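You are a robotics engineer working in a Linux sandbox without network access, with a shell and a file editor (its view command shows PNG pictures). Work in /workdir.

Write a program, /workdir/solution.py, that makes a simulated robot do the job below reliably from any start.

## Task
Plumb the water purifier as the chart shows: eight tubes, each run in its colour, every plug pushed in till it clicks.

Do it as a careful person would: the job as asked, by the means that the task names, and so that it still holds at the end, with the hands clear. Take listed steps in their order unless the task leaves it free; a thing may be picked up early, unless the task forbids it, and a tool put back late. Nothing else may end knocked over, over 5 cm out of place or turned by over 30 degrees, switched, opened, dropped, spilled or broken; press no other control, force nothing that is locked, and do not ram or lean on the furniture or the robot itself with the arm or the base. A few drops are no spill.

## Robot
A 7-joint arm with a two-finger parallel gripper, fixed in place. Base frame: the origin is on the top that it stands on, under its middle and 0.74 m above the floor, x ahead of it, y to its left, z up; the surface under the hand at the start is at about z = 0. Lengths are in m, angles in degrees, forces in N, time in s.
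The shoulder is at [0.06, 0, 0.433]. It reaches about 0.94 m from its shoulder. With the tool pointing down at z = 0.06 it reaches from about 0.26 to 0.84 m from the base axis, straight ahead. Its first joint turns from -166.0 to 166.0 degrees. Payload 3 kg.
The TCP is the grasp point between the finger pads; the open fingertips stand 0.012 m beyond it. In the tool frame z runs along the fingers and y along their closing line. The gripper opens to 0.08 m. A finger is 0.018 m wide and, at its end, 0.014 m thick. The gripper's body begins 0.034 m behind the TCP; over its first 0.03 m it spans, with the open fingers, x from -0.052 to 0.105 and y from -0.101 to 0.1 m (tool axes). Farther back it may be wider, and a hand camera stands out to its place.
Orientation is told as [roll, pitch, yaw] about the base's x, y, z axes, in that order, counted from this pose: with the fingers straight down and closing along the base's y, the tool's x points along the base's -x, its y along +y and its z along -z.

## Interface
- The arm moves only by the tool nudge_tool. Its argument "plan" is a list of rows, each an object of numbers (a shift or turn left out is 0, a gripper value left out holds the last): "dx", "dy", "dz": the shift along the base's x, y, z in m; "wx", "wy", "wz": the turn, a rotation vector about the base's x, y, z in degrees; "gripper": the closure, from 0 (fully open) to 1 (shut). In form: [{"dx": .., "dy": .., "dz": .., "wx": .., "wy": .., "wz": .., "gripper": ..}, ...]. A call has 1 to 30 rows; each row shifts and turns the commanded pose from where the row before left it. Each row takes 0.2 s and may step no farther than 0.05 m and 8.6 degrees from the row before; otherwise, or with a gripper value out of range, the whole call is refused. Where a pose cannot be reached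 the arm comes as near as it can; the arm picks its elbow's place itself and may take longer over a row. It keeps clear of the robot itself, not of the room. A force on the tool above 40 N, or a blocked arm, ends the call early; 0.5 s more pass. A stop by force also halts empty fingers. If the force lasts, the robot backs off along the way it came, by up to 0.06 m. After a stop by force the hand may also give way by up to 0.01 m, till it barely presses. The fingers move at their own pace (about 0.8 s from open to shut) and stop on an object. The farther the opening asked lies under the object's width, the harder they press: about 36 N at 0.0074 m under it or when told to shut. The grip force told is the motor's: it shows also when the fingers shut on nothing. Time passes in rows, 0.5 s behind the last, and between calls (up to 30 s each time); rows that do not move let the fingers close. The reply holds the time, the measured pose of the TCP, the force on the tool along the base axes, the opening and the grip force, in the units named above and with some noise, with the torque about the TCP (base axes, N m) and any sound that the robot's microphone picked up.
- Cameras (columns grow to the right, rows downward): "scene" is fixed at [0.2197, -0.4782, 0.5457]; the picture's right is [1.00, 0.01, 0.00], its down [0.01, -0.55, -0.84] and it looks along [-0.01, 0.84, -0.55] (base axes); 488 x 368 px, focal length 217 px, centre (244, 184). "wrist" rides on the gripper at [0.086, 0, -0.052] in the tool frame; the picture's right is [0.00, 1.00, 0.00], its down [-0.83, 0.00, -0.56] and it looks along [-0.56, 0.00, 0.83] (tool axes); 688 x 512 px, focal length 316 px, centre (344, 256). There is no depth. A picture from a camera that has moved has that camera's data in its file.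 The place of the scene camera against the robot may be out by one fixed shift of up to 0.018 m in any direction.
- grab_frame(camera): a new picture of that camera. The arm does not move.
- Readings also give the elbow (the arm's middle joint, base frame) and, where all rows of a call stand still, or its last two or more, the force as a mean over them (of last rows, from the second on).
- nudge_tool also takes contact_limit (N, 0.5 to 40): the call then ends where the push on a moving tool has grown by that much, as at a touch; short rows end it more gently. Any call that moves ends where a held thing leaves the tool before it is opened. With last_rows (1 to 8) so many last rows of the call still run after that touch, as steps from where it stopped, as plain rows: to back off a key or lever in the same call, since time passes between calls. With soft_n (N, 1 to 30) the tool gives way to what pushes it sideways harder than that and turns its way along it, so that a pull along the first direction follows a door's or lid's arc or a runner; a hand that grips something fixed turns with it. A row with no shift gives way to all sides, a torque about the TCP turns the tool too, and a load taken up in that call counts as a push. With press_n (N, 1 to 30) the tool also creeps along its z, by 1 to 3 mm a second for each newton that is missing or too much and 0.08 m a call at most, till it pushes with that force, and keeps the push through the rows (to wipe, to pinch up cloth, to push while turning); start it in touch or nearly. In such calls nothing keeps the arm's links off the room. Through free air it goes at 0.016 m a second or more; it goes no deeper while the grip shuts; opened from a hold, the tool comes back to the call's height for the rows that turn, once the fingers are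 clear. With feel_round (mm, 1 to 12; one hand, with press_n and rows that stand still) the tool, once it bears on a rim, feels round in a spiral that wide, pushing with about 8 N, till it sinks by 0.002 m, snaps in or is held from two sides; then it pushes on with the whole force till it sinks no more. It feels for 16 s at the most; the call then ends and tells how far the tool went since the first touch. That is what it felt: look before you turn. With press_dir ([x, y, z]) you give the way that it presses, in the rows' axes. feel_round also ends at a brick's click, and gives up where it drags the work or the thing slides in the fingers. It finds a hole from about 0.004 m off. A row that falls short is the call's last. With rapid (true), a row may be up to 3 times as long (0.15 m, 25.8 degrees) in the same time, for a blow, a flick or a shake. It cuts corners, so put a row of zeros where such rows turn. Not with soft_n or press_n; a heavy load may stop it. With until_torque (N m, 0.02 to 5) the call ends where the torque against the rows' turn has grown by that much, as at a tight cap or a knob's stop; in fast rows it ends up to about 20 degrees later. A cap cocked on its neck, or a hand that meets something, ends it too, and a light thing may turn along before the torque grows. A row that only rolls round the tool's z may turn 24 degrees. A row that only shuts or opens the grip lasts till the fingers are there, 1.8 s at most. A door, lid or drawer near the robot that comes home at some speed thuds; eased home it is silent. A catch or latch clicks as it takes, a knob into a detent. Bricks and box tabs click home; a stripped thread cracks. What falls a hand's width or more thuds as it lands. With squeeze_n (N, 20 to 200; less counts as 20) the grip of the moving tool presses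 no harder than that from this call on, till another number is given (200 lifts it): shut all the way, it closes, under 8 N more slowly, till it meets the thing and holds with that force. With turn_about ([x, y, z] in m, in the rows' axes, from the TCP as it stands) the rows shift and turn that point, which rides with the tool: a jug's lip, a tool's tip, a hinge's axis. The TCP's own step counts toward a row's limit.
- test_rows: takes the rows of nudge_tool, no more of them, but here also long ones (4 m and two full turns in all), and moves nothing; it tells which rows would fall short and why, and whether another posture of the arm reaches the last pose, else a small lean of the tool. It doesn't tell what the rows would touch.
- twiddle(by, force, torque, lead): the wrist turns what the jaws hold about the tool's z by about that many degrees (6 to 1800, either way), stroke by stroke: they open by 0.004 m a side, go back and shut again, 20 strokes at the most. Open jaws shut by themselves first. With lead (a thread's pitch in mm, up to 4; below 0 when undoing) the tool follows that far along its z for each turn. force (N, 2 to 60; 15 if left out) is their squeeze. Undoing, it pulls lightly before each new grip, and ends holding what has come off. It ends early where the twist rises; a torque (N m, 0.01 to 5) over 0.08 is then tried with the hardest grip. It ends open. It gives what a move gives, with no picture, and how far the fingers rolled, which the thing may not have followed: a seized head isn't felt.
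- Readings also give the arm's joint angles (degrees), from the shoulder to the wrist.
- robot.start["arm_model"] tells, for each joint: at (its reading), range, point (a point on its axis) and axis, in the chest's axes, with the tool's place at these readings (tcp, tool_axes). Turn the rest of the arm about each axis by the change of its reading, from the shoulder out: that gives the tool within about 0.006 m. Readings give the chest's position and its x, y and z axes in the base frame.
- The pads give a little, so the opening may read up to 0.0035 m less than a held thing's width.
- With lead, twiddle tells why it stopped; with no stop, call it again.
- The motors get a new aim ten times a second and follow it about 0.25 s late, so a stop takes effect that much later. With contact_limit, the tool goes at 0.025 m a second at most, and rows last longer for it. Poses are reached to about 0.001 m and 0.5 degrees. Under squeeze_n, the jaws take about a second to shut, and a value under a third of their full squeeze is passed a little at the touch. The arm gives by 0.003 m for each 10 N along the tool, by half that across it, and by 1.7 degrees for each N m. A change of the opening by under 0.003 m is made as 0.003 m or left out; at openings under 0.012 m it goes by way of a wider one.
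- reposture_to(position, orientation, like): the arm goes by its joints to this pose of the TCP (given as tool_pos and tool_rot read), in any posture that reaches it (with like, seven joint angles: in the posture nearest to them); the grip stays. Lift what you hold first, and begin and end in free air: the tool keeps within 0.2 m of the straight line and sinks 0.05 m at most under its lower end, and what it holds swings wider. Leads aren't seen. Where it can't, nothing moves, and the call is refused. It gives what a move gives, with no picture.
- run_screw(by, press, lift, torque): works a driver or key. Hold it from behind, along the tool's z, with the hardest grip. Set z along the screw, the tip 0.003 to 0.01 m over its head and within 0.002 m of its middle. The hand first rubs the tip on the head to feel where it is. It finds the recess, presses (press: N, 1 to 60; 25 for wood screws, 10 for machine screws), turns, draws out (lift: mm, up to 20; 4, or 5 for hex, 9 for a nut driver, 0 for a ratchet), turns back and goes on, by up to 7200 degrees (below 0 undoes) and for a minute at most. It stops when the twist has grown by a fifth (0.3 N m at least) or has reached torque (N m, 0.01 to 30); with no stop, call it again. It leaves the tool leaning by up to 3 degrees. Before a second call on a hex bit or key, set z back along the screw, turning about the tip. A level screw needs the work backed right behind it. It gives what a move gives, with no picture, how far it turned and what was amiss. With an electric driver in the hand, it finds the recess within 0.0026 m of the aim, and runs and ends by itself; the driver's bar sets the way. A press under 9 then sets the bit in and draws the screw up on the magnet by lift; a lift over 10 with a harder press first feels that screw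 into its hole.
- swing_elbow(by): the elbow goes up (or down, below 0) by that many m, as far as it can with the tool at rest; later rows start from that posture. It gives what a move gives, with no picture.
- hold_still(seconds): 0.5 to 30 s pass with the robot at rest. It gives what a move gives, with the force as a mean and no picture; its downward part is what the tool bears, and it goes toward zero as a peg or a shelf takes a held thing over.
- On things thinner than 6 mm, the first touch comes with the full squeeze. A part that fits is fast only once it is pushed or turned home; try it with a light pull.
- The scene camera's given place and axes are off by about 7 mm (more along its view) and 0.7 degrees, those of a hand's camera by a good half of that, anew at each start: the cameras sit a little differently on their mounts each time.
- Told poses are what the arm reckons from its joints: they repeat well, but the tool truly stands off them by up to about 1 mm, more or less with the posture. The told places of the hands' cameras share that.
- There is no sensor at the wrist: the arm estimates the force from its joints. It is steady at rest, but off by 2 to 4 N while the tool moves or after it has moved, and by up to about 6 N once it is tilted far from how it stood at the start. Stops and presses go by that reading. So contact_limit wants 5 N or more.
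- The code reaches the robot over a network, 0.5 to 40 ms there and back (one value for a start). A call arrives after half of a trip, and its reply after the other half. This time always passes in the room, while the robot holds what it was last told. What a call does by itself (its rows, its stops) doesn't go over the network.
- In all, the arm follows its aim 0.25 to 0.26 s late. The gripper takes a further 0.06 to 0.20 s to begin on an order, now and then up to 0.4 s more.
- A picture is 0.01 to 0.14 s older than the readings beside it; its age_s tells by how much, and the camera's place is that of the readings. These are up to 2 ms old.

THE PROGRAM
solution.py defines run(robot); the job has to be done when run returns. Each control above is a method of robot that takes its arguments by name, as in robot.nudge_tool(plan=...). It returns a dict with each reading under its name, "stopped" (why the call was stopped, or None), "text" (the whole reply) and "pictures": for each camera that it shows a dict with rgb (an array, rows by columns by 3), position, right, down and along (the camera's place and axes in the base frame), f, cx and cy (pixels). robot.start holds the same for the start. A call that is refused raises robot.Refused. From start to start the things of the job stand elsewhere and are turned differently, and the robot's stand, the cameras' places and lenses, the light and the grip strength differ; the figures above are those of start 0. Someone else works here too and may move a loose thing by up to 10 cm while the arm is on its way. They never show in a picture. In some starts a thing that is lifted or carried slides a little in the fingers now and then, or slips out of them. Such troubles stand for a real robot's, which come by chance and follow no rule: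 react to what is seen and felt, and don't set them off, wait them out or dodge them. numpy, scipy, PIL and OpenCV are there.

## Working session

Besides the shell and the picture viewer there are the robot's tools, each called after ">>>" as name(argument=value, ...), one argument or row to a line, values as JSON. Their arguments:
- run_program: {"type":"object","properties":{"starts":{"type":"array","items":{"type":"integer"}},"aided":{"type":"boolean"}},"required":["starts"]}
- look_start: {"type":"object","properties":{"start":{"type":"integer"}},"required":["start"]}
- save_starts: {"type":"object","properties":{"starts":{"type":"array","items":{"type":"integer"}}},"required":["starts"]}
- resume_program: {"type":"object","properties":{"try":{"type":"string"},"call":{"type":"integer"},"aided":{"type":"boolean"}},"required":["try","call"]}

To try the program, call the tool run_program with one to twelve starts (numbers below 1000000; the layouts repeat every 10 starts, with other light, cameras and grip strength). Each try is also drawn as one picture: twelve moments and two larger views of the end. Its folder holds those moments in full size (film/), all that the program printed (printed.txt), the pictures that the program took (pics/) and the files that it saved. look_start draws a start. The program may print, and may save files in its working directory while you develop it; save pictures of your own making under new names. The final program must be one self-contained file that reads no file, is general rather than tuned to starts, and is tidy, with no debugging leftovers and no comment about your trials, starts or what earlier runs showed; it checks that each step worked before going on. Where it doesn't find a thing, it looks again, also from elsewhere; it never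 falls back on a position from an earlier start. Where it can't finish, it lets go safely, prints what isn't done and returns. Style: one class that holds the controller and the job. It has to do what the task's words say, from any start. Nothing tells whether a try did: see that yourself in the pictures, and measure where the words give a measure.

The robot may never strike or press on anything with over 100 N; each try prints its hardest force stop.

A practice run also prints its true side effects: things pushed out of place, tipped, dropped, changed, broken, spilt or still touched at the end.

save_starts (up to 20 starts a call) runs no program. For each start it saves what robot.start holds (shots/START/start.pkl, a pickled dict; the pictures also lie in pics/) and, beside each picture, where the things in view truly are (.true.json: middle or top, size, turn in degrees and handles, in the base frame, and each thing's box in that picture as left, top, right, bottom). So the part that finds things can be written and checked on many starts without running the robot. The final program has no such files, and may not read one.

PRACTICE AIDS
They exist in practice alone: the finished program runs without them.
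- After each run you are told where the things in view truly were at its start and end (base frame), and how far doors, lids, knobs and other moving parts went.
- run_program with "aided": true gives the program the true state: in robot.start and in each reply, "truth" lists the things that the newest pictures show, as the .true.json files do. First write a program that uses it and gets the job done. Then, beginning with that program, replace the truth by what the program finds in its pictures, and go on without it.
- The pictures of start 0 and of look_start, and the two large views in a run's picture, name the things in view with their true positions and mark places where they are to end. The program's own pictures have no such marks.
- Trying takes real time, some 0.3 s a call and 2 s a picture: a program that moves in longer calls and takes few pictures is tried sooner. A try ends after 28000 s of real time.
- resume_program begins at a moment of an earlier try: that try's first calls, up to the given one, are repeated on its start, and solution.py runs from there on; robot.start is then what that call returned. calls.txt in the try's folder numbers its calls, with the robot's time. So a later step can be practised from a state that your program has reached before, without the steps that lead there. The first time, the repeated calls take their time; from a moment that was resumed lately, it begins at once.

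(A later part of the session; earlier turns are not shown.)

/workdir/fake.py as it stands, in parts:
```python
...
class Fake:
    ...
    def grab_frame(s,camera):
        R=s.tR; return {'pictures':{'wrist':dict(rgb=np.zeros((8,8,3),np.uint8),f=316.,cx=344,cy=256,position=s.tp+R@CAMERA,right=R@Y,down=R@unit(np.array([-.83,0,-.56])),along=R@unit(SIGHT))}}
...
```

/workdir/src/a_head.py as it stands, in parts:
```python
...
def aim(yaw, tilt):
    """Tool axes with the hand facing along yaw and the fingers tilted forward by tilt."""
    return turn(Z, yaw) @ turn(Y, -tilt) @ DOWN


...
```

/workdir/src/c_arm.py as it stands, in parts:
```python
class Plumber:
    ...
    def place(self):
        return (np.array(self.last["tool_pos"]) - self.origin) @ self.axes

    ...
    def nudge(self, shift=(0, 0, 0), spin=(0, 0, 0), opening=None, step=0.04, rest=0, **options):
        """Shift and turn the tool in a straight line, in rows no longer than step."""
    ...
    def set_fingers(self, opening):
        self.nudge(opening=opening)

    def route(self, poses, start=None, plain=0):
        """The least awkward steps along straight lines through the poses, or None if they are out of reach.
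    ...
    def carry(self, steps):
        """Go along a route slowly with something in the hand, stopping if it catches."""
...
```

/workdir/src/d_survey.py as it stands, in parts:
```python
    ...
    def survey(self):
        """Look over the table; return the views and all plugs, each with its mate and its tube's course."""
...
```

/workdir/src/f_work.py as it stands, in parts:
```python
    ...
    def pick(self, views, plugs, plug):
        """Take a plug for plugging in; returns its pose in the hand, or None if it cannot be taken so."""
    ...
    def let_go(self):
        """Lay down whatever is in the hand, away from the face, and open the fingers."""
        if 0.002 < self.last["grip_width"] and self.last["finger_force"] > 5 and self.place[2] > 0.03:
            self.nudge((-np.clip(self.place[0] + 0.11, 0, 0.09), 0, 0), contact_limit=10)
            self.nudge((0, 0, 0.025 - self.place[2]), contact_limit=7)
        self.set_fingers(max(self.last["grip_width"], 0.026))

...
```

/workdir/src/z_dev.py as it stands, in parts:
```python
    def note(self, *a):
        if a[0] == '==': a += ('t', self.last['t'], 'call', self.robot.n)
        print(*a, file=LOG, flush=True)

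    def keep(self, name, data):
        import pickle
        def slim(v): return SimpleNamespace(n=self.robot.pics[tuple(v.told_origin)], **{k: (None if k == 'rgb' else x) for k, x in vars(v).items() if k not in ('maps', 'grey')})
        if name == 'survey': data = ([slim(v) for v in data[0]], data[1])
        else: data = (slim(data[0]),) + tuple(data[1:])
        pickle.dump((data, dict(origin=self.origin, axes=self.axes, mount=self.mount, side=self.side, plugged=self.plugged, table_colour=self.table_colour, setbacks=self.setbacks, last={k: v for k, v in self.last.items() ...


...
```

```bash
cd /workdir; cat src/d_survey.py src/e_plan.py src/f_work.py
```

```text
    # ------------------------------------------------------------ surveying the table

    def look_down(self):
        """A view of the table with its pixels classified, less those of the hand and the stand."""
        view = self.look()
        return self.classified(view, self.place, self.tool, self.last["grip_width"])

    def classified(self, view, place, tool, opening):
        height, width = view.grey.shape
        pixels = np.stack(np.meshgrid(np.arange(width), np.arange(height)), -1).astype(float)
        hidden = np.zeros((height, width), np.uint8)
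        outline = np.array([(-0.002, 0.014), (0.016, 0.014), (-0.002, -0.012), (0.008, -0.034), (0.042, -0.034)])
        for side in (-1, 1):
            corners = np.array([(x, side * (opening / 2 + y), z) for x in (-0.011, 0.011) for y, z in outline])
            cv2.fillConvexPoly(hidden, cv2.convexHull(project(view, place + corners @ tool.T).astype(np.int32)), 1)
        for z in np.linspace(*STAND[:, 2], 3):
            if view.origin[2] > z:
                flat = (at_height(view, pixels, z) @ self.axes.T + self.origin)[..., :2]
                hidden |= ((flat > STAND[0, :2]) & (flat < STAND[1, :2])).all(-1)
        if self.table_colour is None:
            x, y, _ = np.moveaxis(at_height(view, pixels, 0), -1, 0)
            self.table_colour = np.median(view.rgb[(x < -0.02) & (x > -0.25) & (np.abs(y) < 0.4) & (hidden == 0)], 0)
        return classify(view, self.table_colour, hidden > 0)

    def sweep(self):
        """Views of the table from along the whole row."""
        self.rise()
        views = []
        for number, y in enumerate(np.linspace(0.36, -0.36, 7) * np.copysign(1, self.place[1])):
            y += self.random.uniform(-0.025, 0.025)
            choices = [(-0.14, y, 0.21, -35), (-0.11, y, 0.21, -22), (-0.11, 0.85 * y, 0.21, -22),
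                       (-0.09, y, 0.18, -22), (-0.09, 0.7 * y, 0.18, -22)]
            if any(self.travel(np.array(choice[:3]), aim(0, choice[3])) for choice in choices[1 - number % 2:]):
                if self.last["grip_width"] < OPEN - 0.005:
                    self.set_fingers(OPEN)
                views.append(self.look_down())
        if len(views) < 5:
            raise Trouble("the arm found no way along the row")
        return views

    def survey(self):
        """Look over the table; return the views and all plugs, each with its mate and its tube's course."""
        views = self.sweep()
        for port in sorted(self.plugged):
            near = sorted(views, key=lambda view: np.linalg.norm(view.origin - port_place(port)))[:3]
            if any(find_ring(view, port_place(port), 0.002) is not None for view in near):
                self.note('open again', port)
                self.plugged.remove(port)
        seated = []
        for colour, *ports in CHART:
            ends = [new_plug(colour, np.r_[port_place(port) - SHOULDER * X, 0, 0], 1, port)
                    for port in ports if port in self.plugged]
            if len(ends) == 2:
                ends[0].mate, ends[1].mate = ends[::-1]
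            seated += ends
        found = seated + find_plugs(views, seated, self.random)
        plugs = []
        for colour in COLOURS:
            count = sum(run[0] == colour for run in CHART)
            plugs += pair_up(views, [plug for plug in found if plug.colour == colour][:2 * count + 2], count)
        return views, plugs

    def rise(self):
        """Lift the hand clear of the tubes and off the purifier."""
        if self.place[2] < 0.08:
            back = np.clip(self.place[0] + 0.06, 0, 0.04)
            self.nudge((-back / 2, 0, 0.02))
            self.nudge((-back / 2, 0, 0.02))

    # ------------------------------------------------------------ choosing what to do

    def choose(self, plugs):
        """The plug to deal with next and its port; the open end of a begun run comes first."""
        options = []
        for colour, *ports in CHART:
            for plug in plugs:
                if plug.port in ports and not self.plugged >= set(ports):
                    mate = plug.mate or hidden_mate(plug)
                    options.append((self.misfortune(mate, "any") - 8, mate, sum(ports) - plug.port))
        for colour in COLOURS:
            runs = sorted((sorted(run[1:]) for run in CHART if run[0] == colour and not self.plugged & set(run)), key=sum)
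            tubes = [(plug, plug.mate or hidden_mate(plug)) for plug in plugs if plug.colour == colour and plug.port is None
                     and (not plug.mate or (plug.mate.port is None and plug.centre[1] > plug.mate.centre[1]))]
            tubes.sort(key=lambda tube: -tube[0].centre[1] - tube[1].centre[1])
            for tube, ports in zip(tubes, runs):
                for (plug, mate), port in zip((tube, tube[::-1]), ports):
                    haul = port_place(port)[1] - plug.centre[1]
                    crosses = (port_place(port)[1] - mate.centre[1]) * (plug.centre[1] - mate.centre[1]) < 0
                    grasps = self.plug_grasps(plugs, plug)
                    cost = (grasps[0].cost if grasps else 3) + 2 * crosses - 4 * abs(haul) + self.misfortune(plug, "any")
                    options.append((cost, plug, port))
        if not options:
            raise Trouble("no loose plug is in sight")
        return min(options, key=lambda option: option[0])[1:]

    def misfortune(self, plug, kind):
        """How often a kind of step has failed on a plug lying about there."""
        return sum(kind in (tried, "any") and np.linalg.norm(centre - plug.centre) < 0.015
                   for centre, tried in self.setbacks)

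    def plug_grasps(self, plugs, plug):
        """Grasps from which the plug can go straight into a port, the best first."""
        if plug.likeness < 0.6 or abs(plug.pose[4]) > 25:
            return []
        own, stations = chain(plug)
        others = np.vstack([clutter(plugs, plug), own[stations > 0.06]])
        near, behind = curtains(others, plug.centre - 0.015 * plug.axis), np.vstack([others, own])
        pitch = plug.pose[4] * ramp(plug.centre[2], 0.0085, 0.012)
        grasps = []
        for skew, tilt in product((0, 10, -10, 20, -20, 30, -30), (0, -3, -6, 3)):
            tool = aim(plug.pose[3] + skew, TILT + pitch + tilt)
            middle = plug.centre - turn(Z, plug.pose[3] + skew) @ turn(Y, -pitch) @ (GOOD_GRIP[:3] + 0.015 * -X)
            middle = middle - 0.015 * plug.axis
            middle[2] = max(middle[2], 0.001 + np.abs(tool[2]) @ [0.009, 0, 0.012])
            room = min(self.hand_clearance(middle, tool, 0.03) - 0.002, camera_gap(behind, middle, tool) + 0.001)
            if room < 0:
                continue
            slack = 0.0075 / np.cos(np.radians(skew)) + 0.01 * abs(np.tan(np.radians(skew)))
            for left, right in product((0.002, 0.004, 0.008), repeat=2):
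                place, opening = middle + tool[:, 1] * (left - right) / 2, 2 * slack + left + right
                space = finger_gap(near, place, tool, opening)
                if space > -0.0005:
                    cost = (cramped(space) + cramped(left) + cramped(right) + cramped(room + 0.002)
                            + (skew / 25) ** 2 + (tilt / 6) ** 2 + 30 * abs(left - right))
                    grasps.append(SimpleNamespace(place=place, tool=tool, opening=opening, cost=cost, width=0.015))
        return sorted(grasps, key=lambda grasp: grasp.cost)

    def loose_grasps(self, plugs, plug, wanted):
        """Grasps on the plug or its tube that are good enough for moving it, the best first."""
        own, stations = chain(plug)
        rest = clutter(plugs, plug)
        spots = [(0.008, plug.centre - 0.008 * plug.axis, plug.axis, 0.015)] if plug.likeness > 0.55 else []
        spots += [(COLLET + k * TUBE_STEP, plug.course[k], plug.course[k - 1] - plug.course[k + 1], 0.0064)
                  for k in range(2, TUBE_STEPS - 1)]
        spots = [spot for spot in spots if abs(spot[0] - wanted) < 0.15]
        grasps = []
        for station, point, along, width in spots:
            others = np.vstack([rest, own[(np.abs(stations - station) > 0.045)]])
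            near, behind = curtains(others, point), np.vstack([others, own])
            for facing, skew, tilt in product((0, 180), (0, 25, -25), (0, 15, -15)):
                yaw = wrapped(bearing(along) + facing + skew)
                tool = aim(yaw, tilt)
                place = np.r_[point[:2], max(point[2] + 0.005, 0.0007 + np.abs(tool[2]) @ [0.009, 0, 0.012])]
                slack = width + 0.02 * abs(np.tan(np.radians(skew)))
                room = min(self.hand_clearance(place, tool, 0.03) - 0.004, camera_gap(behind, place, tool))
                for play in (0.003, 0.007) if room > 0 else ():
                    space = finger_gap(near, place, tool, slack + 2 * play)
                    cost = (cramped(space) + cramped(play) + (skew / 30) ** 2 + abs(tilt) / 40 + (yaw / 150) ** 2
                            + 15 * abs(station - wanted) + self.random.uniform(0, 0.1 + self.misfortune(plug, "move")))
                    grasps.append(SimpleNamespace(place=place, tool=tool, opening=slack + 2 * play, cost=cost,
                                                  width=width, station=station))
        return sorted(grasps, key=lambda grasp: grasp.cost)

    def free_spots(self, plugs, plug, port):
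        """Places and bearings in which the plug would be easy to take for its port, the best first."""
        others = clutter(plugs, plug)
        if plug.mate:
            others = np.vstack([others, chain(plug.mate)[0][:20]])
        anchor = plug.course[-1] if plug.mate and plug.mate.port is not None else None
        spots = []
        for x, y, yaw in grid(np.arange(-0.17, -0.06, 0.02), np.arange(-0.42, 0.43, 0.015), [0, 20, -20]):
            centre, axis, tool = np.array([x, y, 0.0075]), direction(yaw, 0), aim(yaw, TILT)
            if abs(y - plug.centre[1]) > 0.2 or (anchor is not None and np.linalg.norm(centre - anchor) > 0.24):
                continue
            place = centre - turn(Z, yaw) @ GOOD_GRIP[:3]
            if self.hand_clearance(place, tool, 0.03) < 0.015:
                continue
            space = finger_gap(curtains(others, place), place, tool, 0.03)
            under = np.min(cdist(centre + np.outer([-0.04, 0, 0.018], axis), others[:, :3]) - others[:, 3], initial=1)
            cost = (3 * cramped(space / 3) + 2 * cramped((under - 0.007) / 2) + 0.3 * abs(yaw) / 20
                    + 3 * np.linalg.norm(centre - plug.centre) + 2 * abs(y - port_place(port)[1]) + 5 * abs(x + 0.12))
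            spots.append((cost, centre, yaw, place, tool))
        found = []
        for _, centre, yaw, place, tool in sorted(spots, key=lambda spot: spot[0])[:150]:
            if all(np.linalg.norm(centre - other) > 0.025 for other, _ in found) and len(found) < 4:
                if self.way_to(place + (HOVER + 0.01) * Z, tool, [(place, tool)])[0]:
                    found.append((centre, yaw))
        return found

    # ------------------------------------------------------------ taking and laying down

    def reachable(self, grasps):
        """The first of the grasps that the arm can get to, with the route to the pose over it."""
        tried = []
        for grasp in grasps:
            if len(tried) < 12 and not any(np.abs(grasp.tool - other.tool).max() < 0.02
                                           and np.abs(grasp.place - other.place).max() < 0.01 for other in tried):
                tried.append(grasp)
                steps, bottom = self.way_to(grasp.place + HOVER * Z, grasp.tool, [(grasp.place, grasp.tool)])
                if steps:
                    yield grasp, steps, bottom

    def close_on(self, grasp):
        """Come down round the thing from above and grip it."""
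        self.set_fingers(grasp.opening)
        self.settle(np.r_[grasp.place[:2], grasp.place[2] + 0.03], grasp.tool, 0.0007)
        self.slide_to(grasp.place, step=0.005, contact_limit=7)
        self.note('down', ((self.place - grasp.place) * 1000).round(1), bool(self.last['stopped']))
        if self.place[2] > grasp.place[2] + 0.003:
            raise Trouble("something was under the hand")
        self.set_fingers(0)
        if not grasp.width - 0.0036 < self.last["grip_width"] < grasp.width + 0.001:
            raise Trouble(f"the fingers closed to {self.last['grip_width']} m")

    def pick(self, views, plugs, plug):
        """Take a plug for plugging in; returns its pose in the hand, or None if it cannot be taken so."""
        grasp, steps, _ = next(self.reachable(self.plug_grasps(plugs, plug)), (None, None, None))
        if not grasp:
            return None
        self.follow(steps)
        close = self.look_down()
        views = sorted(seeing(views, plug.centre), key=lambda view: np.linalg.norm(view.origin - plug.centre))[:3]
        seen = fit_plug([close, close] + views, plug.colour, plug.pose, [0.0015, 0.0015, 0.001, 3, 5], self.random, 10)
        likeness = plug_likeness([close], plug.colour, seen.pose[None])[0]
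        self.note('relook', plug.pose, ((seen.pose - plug.pose) * [1000, 1000, 1000, 1, 1]).round(1), round(likeness, 2))
        if likeness < 0.35:
            raise Trouble("the plug is not where it was")
        plug.pose, plug.centre, plug.axis = seen.pose, seen.centre, seen.axis
        grasp, steps, _ = next(self.reachable(self.plug_grasps(plugs, plug)), (None, None, None))
        if not grasp:
            return None
        if np.linalg.norm(rotation_between(self.tool, grasp.tool)) > 25:
            self.follow(steps)
        self.note('grasp', round(grasp.cost, 2), round(grasp.opening, 4), 'skew', round(wrapped(bearing(-grasp.tool[:, 0]) - plug.pose[3])), 'tilt', round(np.degrees(np.arccos(-grasp.tool[2, 2]))))
        self.close_on(grasp)
        centre, axis = (plug.centre - self.place) @ self.hand, plug.axis @ self.hand
        return np.array([np.hypot(*centre[:2]), 0, centre[2], 0, np.degrees(np.arcsin(axis[2]))])

    def relocate(self, plugs, plug, port):
        """Move a plug that cannot be taken as it lies to a free spot."""
        spots = self.free_spots(plugs, plug, port)
        for grasp, steps, bottom in self.reachable(self.loose_grasps(plugs, plug, 0)):
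            for share, (centre, yaw) in product((1, 0.5), spots):
                spin = share * wrapped(yaw - plug.pose[3])
                start_yaw = bearing(-grasp.tool[:, 0])
                poses = [(grasp.place + 0.045 * Z, grasp.tool)]
                place = centre + turn(Z, spin) @ (grasp.place - plug.centre)
                place[2] = 0.02
                tool = turn(Z, spin) @ grasp.tool
                poses += [(np.r_[place[:2], poses[0][0][2]], tool), (place, tool)]
                route = self.route(poses, bottom)
                if route:
                    self.note('relocate', plug.pose, 'at', round(grasp.station, 3), round(start_yaw), round(grasp.cost, 2), 'to', centre, round(spin))
                    self.follow(steps)
                    self.close_on(grasp)
                    self.carry(route)
                    self.set_fingers(0.028)
                    return
        raise Trouble("no way was found to move the plug")

    def let_go(self):
        """Lay down whatever is in the hand, away from the face, and open the fingers."""
        if 0.002 < self.last["grip_width"] and self.last["finger_force"] > 5 and self.place[2] > 0.03:
            self.nudge((-np.clip(self.place[0] + 0.11, 0, 0.09), 0, 0), contact_limit=10)
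            self.nudge((0, 0, 0.025 - self.place[2]), contact_limit=7)
        self.set_fingers(max(self.last["grip_width"], 0.026))

    # ------------------------------------------------------------ plugging in

    def pose_for(self, grip, tip, roll):
        """The tool pose that puts the held plug's tip at a place, square to the face."""
        hand = turn(X, roll) @ turn(Y, grip[4]) @ turn(Z, -grip[3])
        return tip - hand @ (grip[:3] + TIP * direction(*grip[3:])), hand @ aim(0, TILT)

    def tip(self, grip):
        return self.place + self.hand @ (grip[:3] + TIP * direction(*grip[3:]))

    def bring(self, grip, port):
        """Carry the held plug to its port; returns the roll about its axis with which the arm reaches it."""
        for roll in (0, 8, -8, 15, -15, 20, -20):
            place, tool = self.pose_for(grip, port_place(port) + SHOWING, roll)
            lifted = np.r_[min(self.place[0], -0.07), self.place[1], CARRY]
            poses = [(self.place + 0.03 * Z, self.tool), (lifted, self.tool),
                     (np.r_[-0.11, place[1], CARRY], tool), (place + [-0.01, 0, 0.02], tool), (place, tool)]
            steps = self.route(poses + [(place + 0.035 * X, tool)], plain=2)
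            if steps:
                self.carry(steps[:-1])
                return roll
        raise Trouble("the port is out of reach")

    def sight(self, grip, port, roll):
        """Hold the plug before the port's dark hole and measure both: (grip, the hole's place)."""
        hole = port_place(port)
        for _ in range(3):
            self.settle(*self.pose_for(grip, hole + SHOWING, roll), 0.0008)
            view = self.look()
            shift, rims = port_shift(view, port)
            seen, (collet, *band, shoulder) = find_grip(view, self.place, self.hand, grip)
            self.note('sight', (shift * 1000).round(1), np.round(rims, 1), (seen * [1000, 1000, 1000, 1, 1]).round(1), np.round([collet, *band, shoulder], 1), 'diff', ((seen - grip) * [1000, 1000, 1000, 1, 1]).round(1))
            self.keep('sight', (view, self.place, self.hand, grip, port))
            if sum(rims) > 0.7:
                hole = port_place(port) + shift
            if collet < 0.4:
                raise Trouble("the plug does not show in the hand")
            moved = np.linalg.norm(self.tip(seen) - self.tip(grip))
            grip = seen
            if shoulder > 0.6 and moved < 0.004:
                break
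        return grip, hole

    def enter(self, grip, hole, roll):
        """Feel the tip into the hole, trying round its measured place; True once it is in."""
        for dy, dz in ((0, 0), (0, 1.2), (0, -1.2), (1.2, 0), (-1.2, 0)):
            self.settle(*self.pose_for(grip, hole + np.array([-3, dy, dz]) / 1000, roll))
            self.nudge(0.012 * X, step=0.001, contact_limit=10)
            depth = self.tip(grip)[0] - hole[0]
            self.note('enter', dy, dz, round(depth * 1000, 1), self.force.round(1))
            if depth > 0.0045:
                return True
            self.nudge(-(depth + 0.004) * X)
        return False

    def push_home(self, grip, hole):
        """Push the plug on until it clicks, or as far as the hand has room to; True if it clicked."""
        left = hole[0] + TIP - SHOULDER - self.tip(grip)[0]
        room = self.hand_clearance(self.place + left * X, self.tool, 0.015) + 0.004
        self.nudge((left + (0.009 if room > 0 else min(room, -0.003))) * X, step=0.001, rest=2)
        clicked = "snap" in self.last["text"]
        self.note('push', clicked, round(room * 1000, 1), round((self.tip(grip)[0] - hole[0]) * 1000, 1), self.force.round(1), bool(self.last['stopped']))
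        self.nudge(max(-0.008, min(0, self.force[0] / 2700)) * X)
        return clicked

    def plug_in(self, grip, port):
        roll = self.bring(grip, port)
        for _ in range(2):
            grip, hole = self.sight(grip, port, roll)
            if self.enter(grip, hole, roll):
                break
        else:
            raise Trouble("the plug did not find the hole")
        clicked = self.push_home(grip, hole)
        for _ in range(2):
            if clicked:
                break
            depth = min(self.tip(grip)[0] - hole[0], 0.011)
            self.set_fingers(0.024)
            grip = GOOD_GRIP + [0.001, 0, 0, 0, -3]
            self.settle(*self.pose_for(grip, hole + depth * X, roll), 0.0007)
            self.set_fingers(0)
            clicked = self.push_home(grip, hole)
        if not clicked:
            raise Trouble("the plug did not click")
        self.plugged.add(port)
        self.set_fingers(0.026)

    # ------------------------------------------------------------ the job

    def step(self):
        """Survey the table and bring one plug nearer to being in its port."""
        views, plugs = self.survey()
        self.keep('survey', (views, plugs))
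        if len(self.plugged) == len(PORTS):
            return True
        plug, port = self.choose(plugs)
        self.note('==', plug.colour, '->', port, 'found', len(plugs), 'cert', round(plug.certainty), 'like', round(plug.likeness, 2))
        centre, kind = plug.centre, "pick"
        try:
            sure = plug.mate.port is None or plug.certainty > 8 if plug.mate else True
            grip = self.pick(views, plugs, plug) if sure and self.misfortune(plug, kind) < 2 else None
            if grip is None:
                kind = "move"
                self.relocate(plugs, plug, port)
            else:
                self.plug_in(grip, port)
        except Trouble as trouble:
            self.note('TROUBLE', trouble)
            self.setbacks.append((centre, kind))
            self.let_go()
        return False

    def work(self):
        self.spot_purifier()
        self.unfold()
        self.calibrate()
        self.note('frame', self.origin @ self.axes, bearing(self.axes[:, 0]), self.mount, self.last['t'])
        self.plumb()

    def plumb(self):
        for _ in range(STEPS):
            try:
                if self.step():
                    break
            except Trouble as trouble:
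                self.note('TROUBLE2', trouble)
                self.rise()
                self.unfold()
```

```bash
cd /workdir; cat src/z_dev.py src/z_exp.py mkx.py x3.py lg.py mo.py sc.py; ls runs | tail -20; df -h . | tail -1
```

```text
    def note(self, *a):
        if a[0] == '==': a += ('t', self.last['t'], 'call', self.robot.n)
        print(*a, file=LOG, flush=True)

    def keep(self, name, data):
        import pickle
        def slim(v): return SimpleNamespace(n=self.robot.pics[tuple(v.told_origin)], **{k: (None if k == 'rgb' else x) for k, x in vars(v).items() if k not in ('maps', 'grey')})
        if name == 'survey': data = ([slim(v) for v in data[0]], data[1])
        else: data = (slim(data[0]),) + tuple(data[1:])
        pickle.dump((data, dict(origin=self.origin, axes=self.axes, mount=self.mount, side=self.side, plugged=self.plugged, table_colour=self.table_colour, setbacks=self.setbacks, last={k: v for k, v in self.last.items() if k != 'pictures'})), open(f'{name}_{self.robot.n:04d}.pkl', 'wb'))


LOG, TR = open('log.txt', 'w'), open('trace.txt', 'w')


class Counter:
    def __init__(s, r): s.r = r; s.n = 0; s.start = r.start; s.Refused = r.Refused; s.pics = {}
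    def __getattr__(s, k):
        def f(**a):
            s.n += 1
            try: r = getattr(s.r, k)(**a)
            except s.Refused as e:
                print('refused', s.n, np.round(a.get('like', 0)), np.round(a.get('position', 0), 3), np.round(a.get('orientation', 0)), file=LOG, flush=True); raise
            if 'tool_pos' in r: print(s.n, k, {x: (len(y), y[0]) if x == 'plan' else y for x, y in a.items()}, '=>', [l for l in r['text'].split('\n') if not l.startswith(('chest', 'elbow', 'wrist_t'))], file=TR, flush=True)
            else: s.pics[tuple(r['pictures'][a['camera']]['position'])] = s.n
            return r
        return f


def run(robot):
    import time
    np.set_printoptions(precision=3, suppress=True, linewidth=200)
    P = Plumber(Counter(robot))
    try: P.work()
    except Exception:
        import traceback; traceback.print_exc(file=LOG); LOG.flush(); print('CRASH')
    print('END', len(P.plugged), P.last['t'], round(time.process_time()))

def run(robot):
    import pickle
    np.set_printoptions(precision=3, suppress=True, linewidth=200)
    P = Plumber(robot); P.axes = turn(Z, 45); P.origin = P.axes @ [0.4, -0.39, 0]; P.side = -1
    home = P.place, P.tool, P.joints; out = []; rng = np.random.default_rng(1)
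    while len(out) < 220:
        p = rng.uniform([-.17, .1, .05], [-.05, .42, .22]); R = aim(rng.uniform(-40, 60), rng.uniform(-25, 25))
        if P.hand_clearance(p, R, .08) < .03: continue
        q, c = P.solve(p, R, P.joints + rng.normal(size=(12, 7)) * 15, 30)
        ok = np.nonzero(c < 6)[0]
        if not len(ok) or np.linalg.norm(p - P.place) > .15: continue
        k = rng.choice(ok); q0 = P.joints; p0 = P.place
        if P.strays(q[k]) > .05: continue
        r = P.reposture(p, R, q[k]); out.append((r, q0, q[k], p0, p, R, P.joints))
    pickle.dump(out, open('rep.pkl', 'wb')); print(sum(o[0] for o in out))
# mkx.py RUN CALL STEPS [exp.py]: build a solution that goes on from a saved survey
import sys,glob,pickle,base64,os
from dv import *
run,call,steps=sys.argv[1:4]
f=min(glob.glob(f'/workdir/runs/{run}/survey_*.pkl'),key=lambda f:abs(int(f[-8:-4])-int(call)))
_,st=pickle.load(open(f,'rb')); st.pop('last'); start=pickle.load(open(f"/workdir/shots/{int(run.split('start')[-1])%10}/start.pkl",'rb'))
start={k:start[k] for k in ('arm_model','chest position','chest axes')}
src=''.join(open(x).read() for x in sorted(glob.glob('/workdir/src/[a-m]_*.py')))+open('/workdir/src/z_dev.py').read()
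src+=f'''
STEPS={steps}
import pickle,base64
ST,START=pickle.loads(base64.b64decode({base64.b64encode(pickle.dumps((st,start)))!r}))
def resume(P): P.plumb()
{open(sys.argv[4]).read() if len(sys.argv)>4 else ''}
def run(robot):
    import time
    np.set_printoptions(precision=3, suppress=True, linewidth=200)
    C=Counter(robot); C.start=START; C.n={int(f[-8:-4])}; P=Plumber(C); P.__dict__.update(ST); P.last=C.hold_still(seconds=.5)
    try: resume(P)
    except Exception:
        import traceback; traceback.print_exc(file=LOG); LOG.flush(); print('CRASH')
    print('END', len(P.plugged), P.last['t'], round(time.process_time()))
'''
open('/workdir/solution.py','w').write(src); print(f)
def resume(P):
    def mate(tag):
        T=P.robot.grab_frame(camera='scene')['truth']
        T=T['things'] if isinstance(T,dict) else T
        ps=[((np.array(t['centre'])-P.origin)@P.axes,t) for t in T[1:3] if 'plug' in t['name']]
        p,t=max(ps,key=lambda a:np.linalg.norm(a[0]-P.place)); P.note(tag,P.place.round(2),'mate',p,'rel',(p-P.place).round(2),t.get('yaw',0)+135,t.get('tilt'))
    for side,hx,dy in ((0,-.05,0),(1,-.05,0),(0,-.09,.1)):
        views,plugs=P.survey(); P.keep('survey',(views,plugs))
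        bl=sorted((p for p in plugs if p.colour=='red'),key=lambda p:p.centre[1]); P.note('red',*[p.pose for p in bl])
        grip=P.pick(views,plugs,bl[side])
        if grip is None: P.note('nopick'); continue
        tool=aim(0,22); y0=P.place[1]
        for z in (.1,.2,.3,.36,.42): P.carry(P.route([(np.r_[-.08,y0,z],tool)])); mate('up' if z>.1 else 'first' if side+dy==0 else 'up')
        for z in (.40,.34,.28,.22,.16,.10): P.carry(P.route([(np.r_[hx,.33+dy*max(0,.28-z)/.18,z],tool)])); mate('dn')
        P.carry(P.route([(np.r_[-.07,.43 if side or dy else .24,.08],tool)])); P.nudge((0,0,-.06),contact_limit=8); mate('end')
        P.set_fingers(.028)
    views,plugs=P.survey(); P.keep('survey',(views,plugs))
import sys,re,glob
# compact log: one line per step
for d in sorted(glob.glob('/workdir/runs/'+sys.argv[1])):
    print('#####',d.split('/')[-1]); out=[]; cur=None; ref=0
    for l in open(d+'/log.txt'):
        l=l.strip(); w=l.split()
        if not w: continue
        if w[0]=='==': cur=[f"{w[-1]:>4} {w[1][:3]}>{w[3]} n{w[5]} c{w[7]} l{w[9]}"]; out.append(cur)
        elif w[0]=='refused': ref+=1
        elif w[0] in('search','study','frame'): pass
        elif cur is None: print(l[:150])
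        elif w[0]=='relook': m=re.findall(r'-?[\d.]+',l); cur.append('@%.3f,%.3f,%.0f,%.0f°'%(float(m[0]),float(m[1]),float(m[2])*1000,float(m[3])))
        elif w[0]=='grasp': cur.append(f'g{w[1]}/{w[4]}/{w[6]}')
        elif w[0]=='down': pass
        elif w[0]=='sight': m=re.findall(r'\[([^\]]*)\]',l); cur.append('S(%s)'%','.join(m[2].split()[i] for i in (0,2,4)))
        elif w[0]=='enter': cur.append('e'+w[3])
        elif w[0]=='push': cur.append(('OK' if w[1]=='True' else 'no')+f"({w[2]},{w[3]},{re.findall(r'-?[0-9.]+',l.split('[')[1])[0]})")
        elif w[0]=='relocate': m=re.findall(r'-?[\d.]+',l); cur.append('MOVE %.3f,%.3f,%.0f,%.0f° st%s c%s to %s,%s sp%s'%(float(m[0]),float(m[1]),float(m[2])*1000,float(m[3]),m[5],m[7],m[8],m[9],m[11]))
        elif len(cur)<25 and cur[-1]!='|'+l[:48].replace('TROUBLE','T'): cur.append('|'+l[:48].replace('TROUBLE','T'))
    a,b=(map(int,sys.argv[2].split(':')) if len(sys.argv)>2 else (0,99))
    for c in out[a:b]:
        if len(sys.argv)>3 and len(c)==6 and c[-1].startswith('OK'): continue
        print(' '.join(c))
    print('steps',len(out),'refused',ref)
# top-down mosaic of surveys: mo.py RUN n1 n2 ... 
from dv import *
def mosaic(P,V,pl,s=700,lines=True):
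    xs=np.arange(.03,-.47,-1/s); ys=np.arange(.7,-.7,-1/s)
    G=np.stack(np.meshgrid(xs,ys,indexing='ij'),-1); G=np.concatenate([G,np.full(G.shape[:2]+(1,),.008)],-1)
    best=np.full(G.shape[:2],9.); im=np.zeros(G.shape[:2]+(3,),np.uint8)
    for v in V:
        p,R=tool_of(P,v); P.classified(v,p,R,.08)
        uv=project(v,G).astype(np.float32); ok=np.isfinite(cv2.remap(v.maps['table'],uv[...,0],uv[...,1],0,borderValue=np.nan))
        d=np.where(ok,np.linalg.norm((G-v.origin)[...,:2]*[.5,1],axis=-1),9); m=d<best; best[m]=d[m]
        im[m]=cv2.remap(v.rgb[...,::-1].copy(),uv[...,0],uv[...,1],1)[m]
    f=lambda Q:np.c_[(.7-Q[:,1])*s,(.03-Q[:,0])*s].round().astype(np.int32)
    for k,p in enumerate(pl):
        if lines and p.course is not None: cv2.polylines(im,[f(p.course)],False,(255,0,255),1)
        a=f(np.array([p.centre+TIP*p.axis])); cv2.putText(im,str(p.port) if p.port is not None else 'o',tuple(a[0].tolist()),0,.4,(255,255,0),1)
    return im
if __name__=='__main__':
    ims=[]; run=None
    for a in sys.argv[1:]:
        if '_' in a: run=a; continue
        if a=='-': LN=False; continue
        fs=sorted(glob.glob(f'/workdir/runs/{run}/survey_*.pkl')); f=min(fs,key=lambda f:abs(int(f[-8:-4])-int(a)))
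        P,(V,pl)=rd(f); im=mosaic(P,V,pl,lines=globals().get('LN',True)); cv2.putText(im,run[-2:]+':'+f[-8:-4],(5,20),0,.6,(255,255,255),2); ims.append(im)
    tile(ims,2 if len(ims)>3 else 1)
import cv2,glob,numpy as np,sys
fs=sorted(glob.glob('/workdir/runs/'+sys.argv[1]+'/pics/*_scene.png')); x0,x1,y0,y1=map(int,sys.argv[2:6]); c=int(sys.argv[6])
ims=[cv2.resize(cv2.imread(f)[y0:y1,x0:x1],None,fx=1.3,fy=1.3) for f in fs[-15:]]
while len(ims)%c: ims.append(ims[0]*0)
cv2.imwrite('/workdir/v/b.png',np.vstack([np.hstack(ims[k:k+c]) for k in range(0,len(ims),c)]))
019_start25
021_start29
021_start31
021_start32
021_start33
021_start34
021_start36
021_start37
021_start43
021_start55
021_start59
022_start29
022_start31
022_start33
022_start55
023_start33
024_start33
025_start33
026_start33
027_start33
/dev/vda        252G  2.8G   79G   4% /
```

View /workdir/start0/pics/000_scene.png

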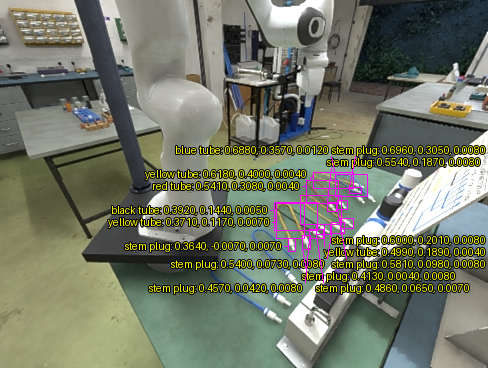

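```bash
cd /workdir; cat dv.py; cat fake.py; cat t9.py; python3 mo.py - 022_start33 0 022_start29 0 022_start55 0 022_start31 0 021_start32 0 021_start36 0
```

```text
import sys,pickle,glob,json,numpy as np,time,os
np.set_printoptions(precision=3,suppress=True,linewidth=220)
for f in sorted(glob.glob('/workdir/src/[a-m]_*.py')): exec(compile(open(f).read(),f,'exec')) if os.path.basename(f)<'c' else None
exec(compile(''.join(open(f).read() for f in sorted(glob.glob('/workdir/src/[c-m]_*.py'))),'cls','exec'))
def pic(run,n):
    d=glob.glob('/workdir/runs/'+run)[0]; p=json.load(open(f'{d}/pics/{n:03d}_wrist.json')); p['rgb']=cv2.imread(f'{d}/pics/{n:03d}_wrist.png')[...,::-1].copy(); return p
def mk(i=0): return Plumber(SimpleNamespace(start=pickle.load(open(f'/workdir/shots/{i}/start.pkl','rb'))))
Plumber.note=lambda s,*a:print(*a)
def rd(f):
    d=os.path.dirname(f); data,st=pickle.load(open(f,'rb')); P=mk(int(d.split('start')[-1])%10); P.__dict__.update(st); n=int(f[-8:-4])
    fs=glob.glob(d+'/pics/*_wrist.json'); pos=np.array([json.load(open(x))['position'] for x in fs]); num=np.array([int(x.split('/')[-1].split('_')[0]) for x in fs])
    V=data[0] if isinstance(data[0],list) else [data[0]]
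    for v in V:
        x=fs[(np.linalg.norm(pos-v.told_origin,axis=1)+1e-9*abs(num-n*1.13)).argmin()][:-4]+'png'
        v.rgb=cv2.imread(x)[...,::-1].copy(); v.grey=cv2.cvtColor(v.rgb,cv2.COLOR_RGB2GRAY).astype(np.float32)
    return P,data
def tool_of(P,v):
    R=v.told_axes@np.c_[Y,unit(np.array([-.83,0,-.56])),unit(SIGHT)].T
    return (v.told_origin-R@CAMERA-P.origin)@P.axes, P.axes.T@R
def tile(ims,c,f='v/a.png'):
    ims=list(ims)
    while len(ims)%c: ims.append(ims[0]*0)
    cv2.imwrite('/workdir/'+f,np.vstack([np.hstack(ims[i:i+c]) for i in range(0,len(ims),c)]))
def at_call(P,d,n):
    import ast
    for l in open(glob.glob('/workdir/runs/'+d)[0]+'/trace.txt'):
        if int(l.split()[0])<=n: last=l
    D={x.split(':')[0]:x.split(':',1)[1] for x in ast.literal_eval(last.split('=>')[1].strip()) if ':' in x}
    P.last={k:ast.literal_eval(D[k].strip()) for k in ('tool_pos','tool_rot','joint angles','force','grip_width')}
from dv import *
import dv
LAY={0:(-45,.40,.41),1:(0,.40,.31),2:(-45,.35,.46),3:(-45,.40,.31),4:(-45,.4,.41),5:(45,.40,-.39),6:(-45,.40,.31),7:(-45,.4,.41),8:(-45,.35,.46),9:(0,.40,.11)}
class Fake:
    class Refused(Exception): pass
    def __init__(s,i,lay=None):
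        s.start=pickle.load(open(f'/workdir/shots/{i}/start.pkl','rb')); s.K=Plumber(s); s.q=s.K.joints; s.p=s.K.place; s.R=s.K.tool; s.n=0
        y,d,c=lay or LAY[i]; s.A=turn(Z,y); s.o=s.A@[d,c,0]; s.T=Plumber(s); s.T.axes,s.T.origin=s.A,s.o; s.minclear=1; s.log=[]; s.tp,s.tR=s.p,s.R
    def rep(s):
        t,R,_,_=s.K.forward(s.q[None]); s.n+=1; s.tp,s.tR=t[0],R[0]
        return {'stopped':None,'text':'','tool_pos':t[0],'tool_rot':Rotation.from_matrix(R[0]@DOWN).as_euler('xyz',degrees=True),'joint angles':s.q,'force':[0,0,0],'t':s.n}
    def mv(s,q):
        t,R,_,_=s.K.forward(s.q+(q-s.q)*np.linspace(0,1,6)[:,None])
        c=min(s.T.hand_clearance((a-s.o)@s.A,s.A.T@r,.04) for a,r in zip(t,R)); s.minclear=min(s.minclear,c); s.q=q
    def nudge_tool(s,plan,**k):
        for r in plan:
            s.p=s.p+[r.get(a,0) for a in('dx','dy','dz')]; s.R=turn(np.array([r.get(a,0) for a in('wx','wy','wz')]),1)@s.R
            s.mv(s.K.solve(s.p,s.R,[s.q],10)[0][0])
        return s.rep()
    def reposture_to(s,position,orientation,like):
        s.p=np.array(position); s.R=Rotation.from_euler('xyz',orientation,degrees=True).as_matrix()@DOWN; s.mv(np.array(like)); s.log.append(like); return s.rep()
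    def grab_frame(s,camera):
        R=s.tR; return {'pictures':{'wrist':dict(rgb=np.zeros((8,8,3),np.uint8),f=316.,cx=344,cy=256,position=s.tp+R@CAMERA,right=R@Y,down=R@unit(np.array([-.83,0,-.56])),along=R@unit(SIGHT))}}
def setup(i,lay=None,k0=6):
    F=Fake(i,lay); P=Plumber(F)
    dv.find_row=lambda v:(3,F.o+F.A@port_place(k0),bearing(F.A[:,0]))
    def fr(view,e,reach):
        T=(port_place(np.arange(16))@F.A.T+F.o-P.origin)@P.axes; j=np.linalg.norm(T-e,axis=1).argmin(); uv=project(view,T[j])
        return T[j] if np.linalg.norm(T[j]-e)<reach and 20<uv[0]<668 and 20<uv[1]<340 else None
    dv.find_ring=fr
    return F,P
if __name__=='__main__':
  for i,lay in [(i,None) for i in (0,1,2,3,5,6,9)]+[(5,(45,.4,-.31)),(5,(0,.4,-.31)),(5,(45,.35,-.46)),(9,(0,.35,.21))]:
    for k0 in (4,11):
        F,P=setup(i,lay,k0); t=time.time(); L=[]; lk=P.look; P.look=lambda:(L.append(1),lk())[1]
        try:
            P.spot_purifier(); P.take_side(); P.calibrate(); n=len(L); V=P.survey_views(np.linspace(.36,-.36,5))
            print(i,lay,k0,'cal views',n,'surv',len(V),'calls',F.n,'clear %.3f'%F.minclear,'err',np.linalg.norm(P.origin-F.o).round(4),'%.1fs'%(time.time()-t))
        except Trouble as e: print(i,lay,k0,e)
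from fake import *
import sys
Plumber.note=lambda *a:0
rng=np.random.default_rng(0)
class F2(Fake):
    def rep(s):
        r=Fake.rep(s); r['grip_width']=.013; s.J4=max(getattr(s,'J4',0),s.q[3]); return r
import fake; fake.Fake=F2
for i,lay in [(i,None) for i in map(int,sys.argv[1:])]:
    F,P=setup(i,lay,6); t=time.time(); L=[]; lk=P.look; P.look=lambda:(L.append(F.q[3]),lk())[1]
    P.spot_purifier(); P.unfold(); P.calibrate(); print('LAY',i,'cal',np.round(L),F.n,round(time.time()-t,1))
    for port in np.r_[rng.permutation(16),rng.permutation(16)]:
        t=time.time(); n=F.n; P.rise(); out=[]
        for number, y in enumerate(np.linspace(0.36, -0.36, 7) * np.copysign(1, P.place[1])):
            choices = [(-0.14, y, 0.21, -35), (-0.11, y, 0.21, -22), (-0.11, 0.85 * y, 0.21, -22),(-0.09, y, 0.18, -22), (-0.09, 0.7 * y, 0.18, -22)]
            k=next((k for k,c in enumerate(choices) if k>=1-number%2 and P.travel(np.array(c[:3]),aim(0,c[3]))),-1); out.append(f'{k}:{F.q[3]:.0f}')
        n1=F.n; t1=time.time()
        p=np.r_[rng.uniform(-.2,-.085),np.clip(port_place(port)[1]+rng.uniform(-.15,.15),-.38,.38),.015]; yaw=rng.uniform(-40,40); R=aim(yaw,22)
        way,b=P.way_to(p+HOVER*Z,R,[(p,R)]); res='nopick'
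        if way:
            P.follow(way); P.slide_to(p); F.J4=0
            try: res=P.bring(GOOD_GRIP,port); P.nudge(.03*X)
            except Trouble as e: res=e
        (res not in (0,'nopick') or any(o[0]=='-' for o in out) or F.minclear<-.006 or F.q[5]<5) and print(port,' '.join(out),n1-n,'%.1fs'%(t1-t),p[:2].round(2),round(yaw),res,F.n-n1,'%.1fs'%(time.time()-t1),F.q.round(),'J4max %.0f clear %.3f'%(F.J4,F.minclear)); F.minclear=1Traceback (most recent call last):
  File "/workdir/mo.py", line 22, in <module>
    fs=sorted(glob.glob(f'/workdir/runs/{run}/survey_*.pkl')); f=min(fs,key=lambda f:abs(int(f[-8:-4])-int(a)))
                                                                 ~~~^^^^^^^^^^^^^^^^^^^^^^^^^^^^^^^^^^^^^^^^^^^
ValueError: min() iterable argument is empty
```

View /workdir/v/a.png

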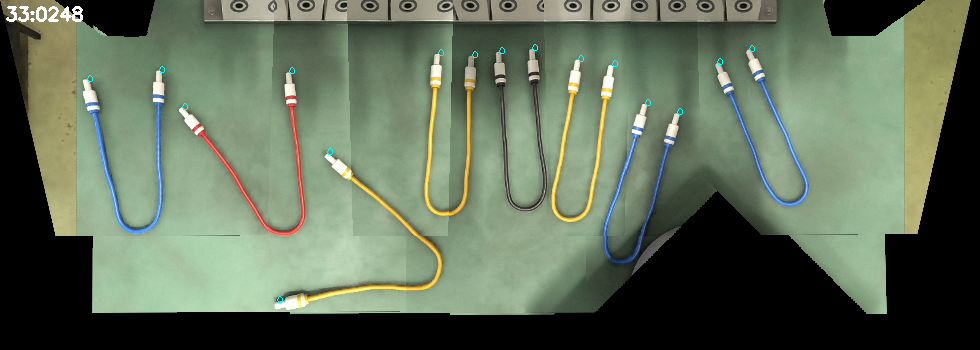

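```bash
cd /workdir; for d in runs/02[12]*; do echo $d $(ls $d/survey* 2>/dev/null | wc -l); done; python3 mo.py - 022_start33 0 022_start29 0 022_start55 0 022_start31 0 021_start34 0 021_start37 0
```

```text
runs/021_start29 0
runs/021_start31 0
runs/021_start32 0
runs/021_start33 0
runs/021_start34 0
runs/021_start36 0
runs/021_start37 0
runs/021_start43 0
runs/021_start55 0
runs/021_start59 0
runs/022_start29 36
runs/022_start31 19
runs/022_start33 35
runs/022_start55 36Traceback (most recent call last):
  File "/workdir/mo.py", line 22, in <module>
    fs=sorted(glob.glob(f'/workdir/runs/{run}/survey_*.pkl')); f=min(fs,key=lambda f:abs(int(f[-8:-4])-int(a)))
                                                                 ~~~^^^^^^^^^^^^^^^^^^^^^^^^^^^^^^^^^^^^^^^^^^^
ValueError: min() iterable argument is empty
```

```bash
cd /workdir; for d in runs/0[012]*; do n=$(ls $d/survey* 2>/dev/null | wc -l); [ $n -gt 0 ] && echo -n "$(basename $d):$n "; done; python3 mo.py - 022_start33 0 2000 022_start29 0 022_start55 0 022_start31 0 
```

```text
015_start12:1 015_start16:1 016_start20:1 016_start24:1 016_start25:1 016_start28:1 017_start20:5 017_start21:5 017_start25:1 017_start29:4 018_start20:8 018_start21:8 018_start25:7 022_start29:36 022_start31:19 022_start33:35 022_start55:36 023_start33:4 027_start33:1 
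```

View /workdir/v/a.png

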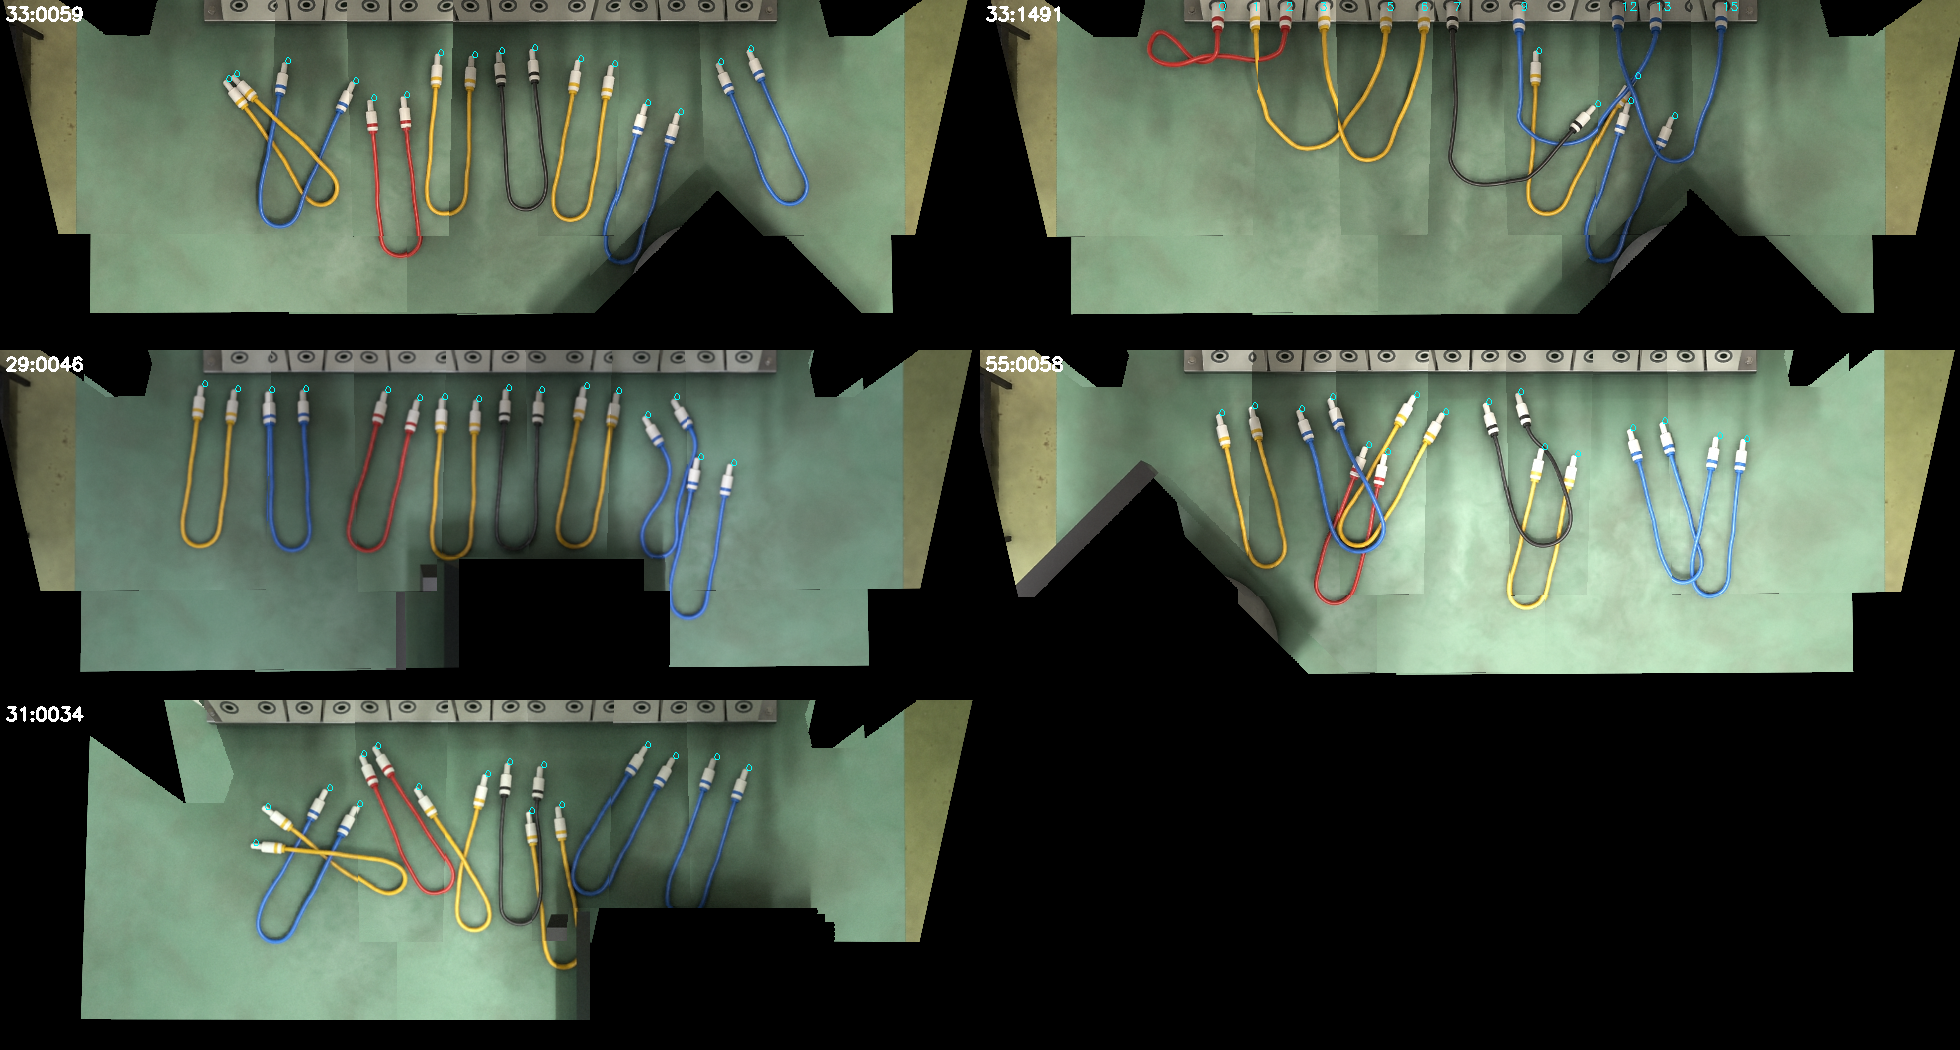

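```bash
cd /workdir; cat > x3.py <<'E'
def resume(P):
    def mate(tag):
        T=P.robot.grab_frame(camera='scene')['truth']
        T=T['things'] if isinstance(T,dict) else T
        ps=[((np.array(t['centre'])-P.origin)@P.axes,t) for t in T[1:3] if 'plug' in t['name']]
        if not ps: return
        p,t=max(ps,key=lambda a:np.linalg.norm(a[0]-P.place)); P.note(tag,P.place.round(2),'mate',p,'rel',(p-P.place).round(2),t.get('yaw',0)+135,t.get('tilt'))
    for side,hx,dy in ((0,-.05,0),(1,-.05,0),(0,-.09,.1)):
      for attempt in range(3):
       try:
        views,plugs=P.survey(); P.keep('survey',(views,plugs))
        bl=sorted((p for p in plugs if p.colour=='red'),key=lambda p:p.centre[1]); P.note('red',*[p.pose for p in bl])
        grip=P.pick(views,plugs,bl[side])
        if grip is None: grip=P.pick(views,plugs,bl[1-side])
        if grip is None: P.note('nopick'); break
        tool=aim(0,22); y0=P.place[1]
        for z in (.1,.2,.3,.36,.42): P.carry(P.route([(np.r_[-.08,y0,z],tool)])); mate('up')
        for z in (.40,.34,.28,.22,.16,.10): P.carry(P.route([(np.r_[hx,.33+dy*max(0,.28-z)/.18,z],tool)])); mate('dn')
        P.carry(P.route([(np.r_[-.07,.43 if side or dy else .24,.08],tool)])); P.nudge((0,0,-.06),contact_limit=8); mate('end')
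        P.set_fingers(.028); break
       except Trouble as e: P.note('T',e); P.let_go()
    views,plugs=P.survey(); P.keep('survey',(views,plugs))
E
python3 mkx.py 023_start33 233 1 x3.py; grep -n "^23[0-9]" runs/023_start33/calls.txt | head -3; cat runs/027_start33/log.txt
```

```text
/workdir/runs/023_start33/survey_0233.pkl
230:230 302.1 s reposture_to
231:231 302.1 s grab_frame
232:232 303.6 s reposture_to
red [-0.097  0.287  0.008  6.018  2.015] [-0.142  0.427  0.009 42.03  -2.472]
relook [-0.097  0.287  0.008  6.018  2.015] [-0.3 -0.2 -0.2  0.  -1.5] 0.96
grasp 0.0 0.031 skew 0 tilt 22
down [-0.  -0.5 -0.1] False
Traceback (most recent call last):
  File "solution.py", line 1408, in run
    try: resume(P)
         ~~~~~~^^^
  File "solution.py", line 1398, in resume
    for z in (.1,.2,.3,.36,.42): P.carry(P.route([(np.r_[-.08,y0,z],tool)])); mate('up' if z>.1 else 'first' if side+dy==0 else 'up')
                                 ~~~~~~~^^^^^^^^^^^^^^^^^^^^^^^^^^^^^^^^^^^^
  File "solution.py", line 819, in carry
    raise Trouble("it slipped out of the fingers")
<run_path>.Trouble: it slipped out of the fingers
```

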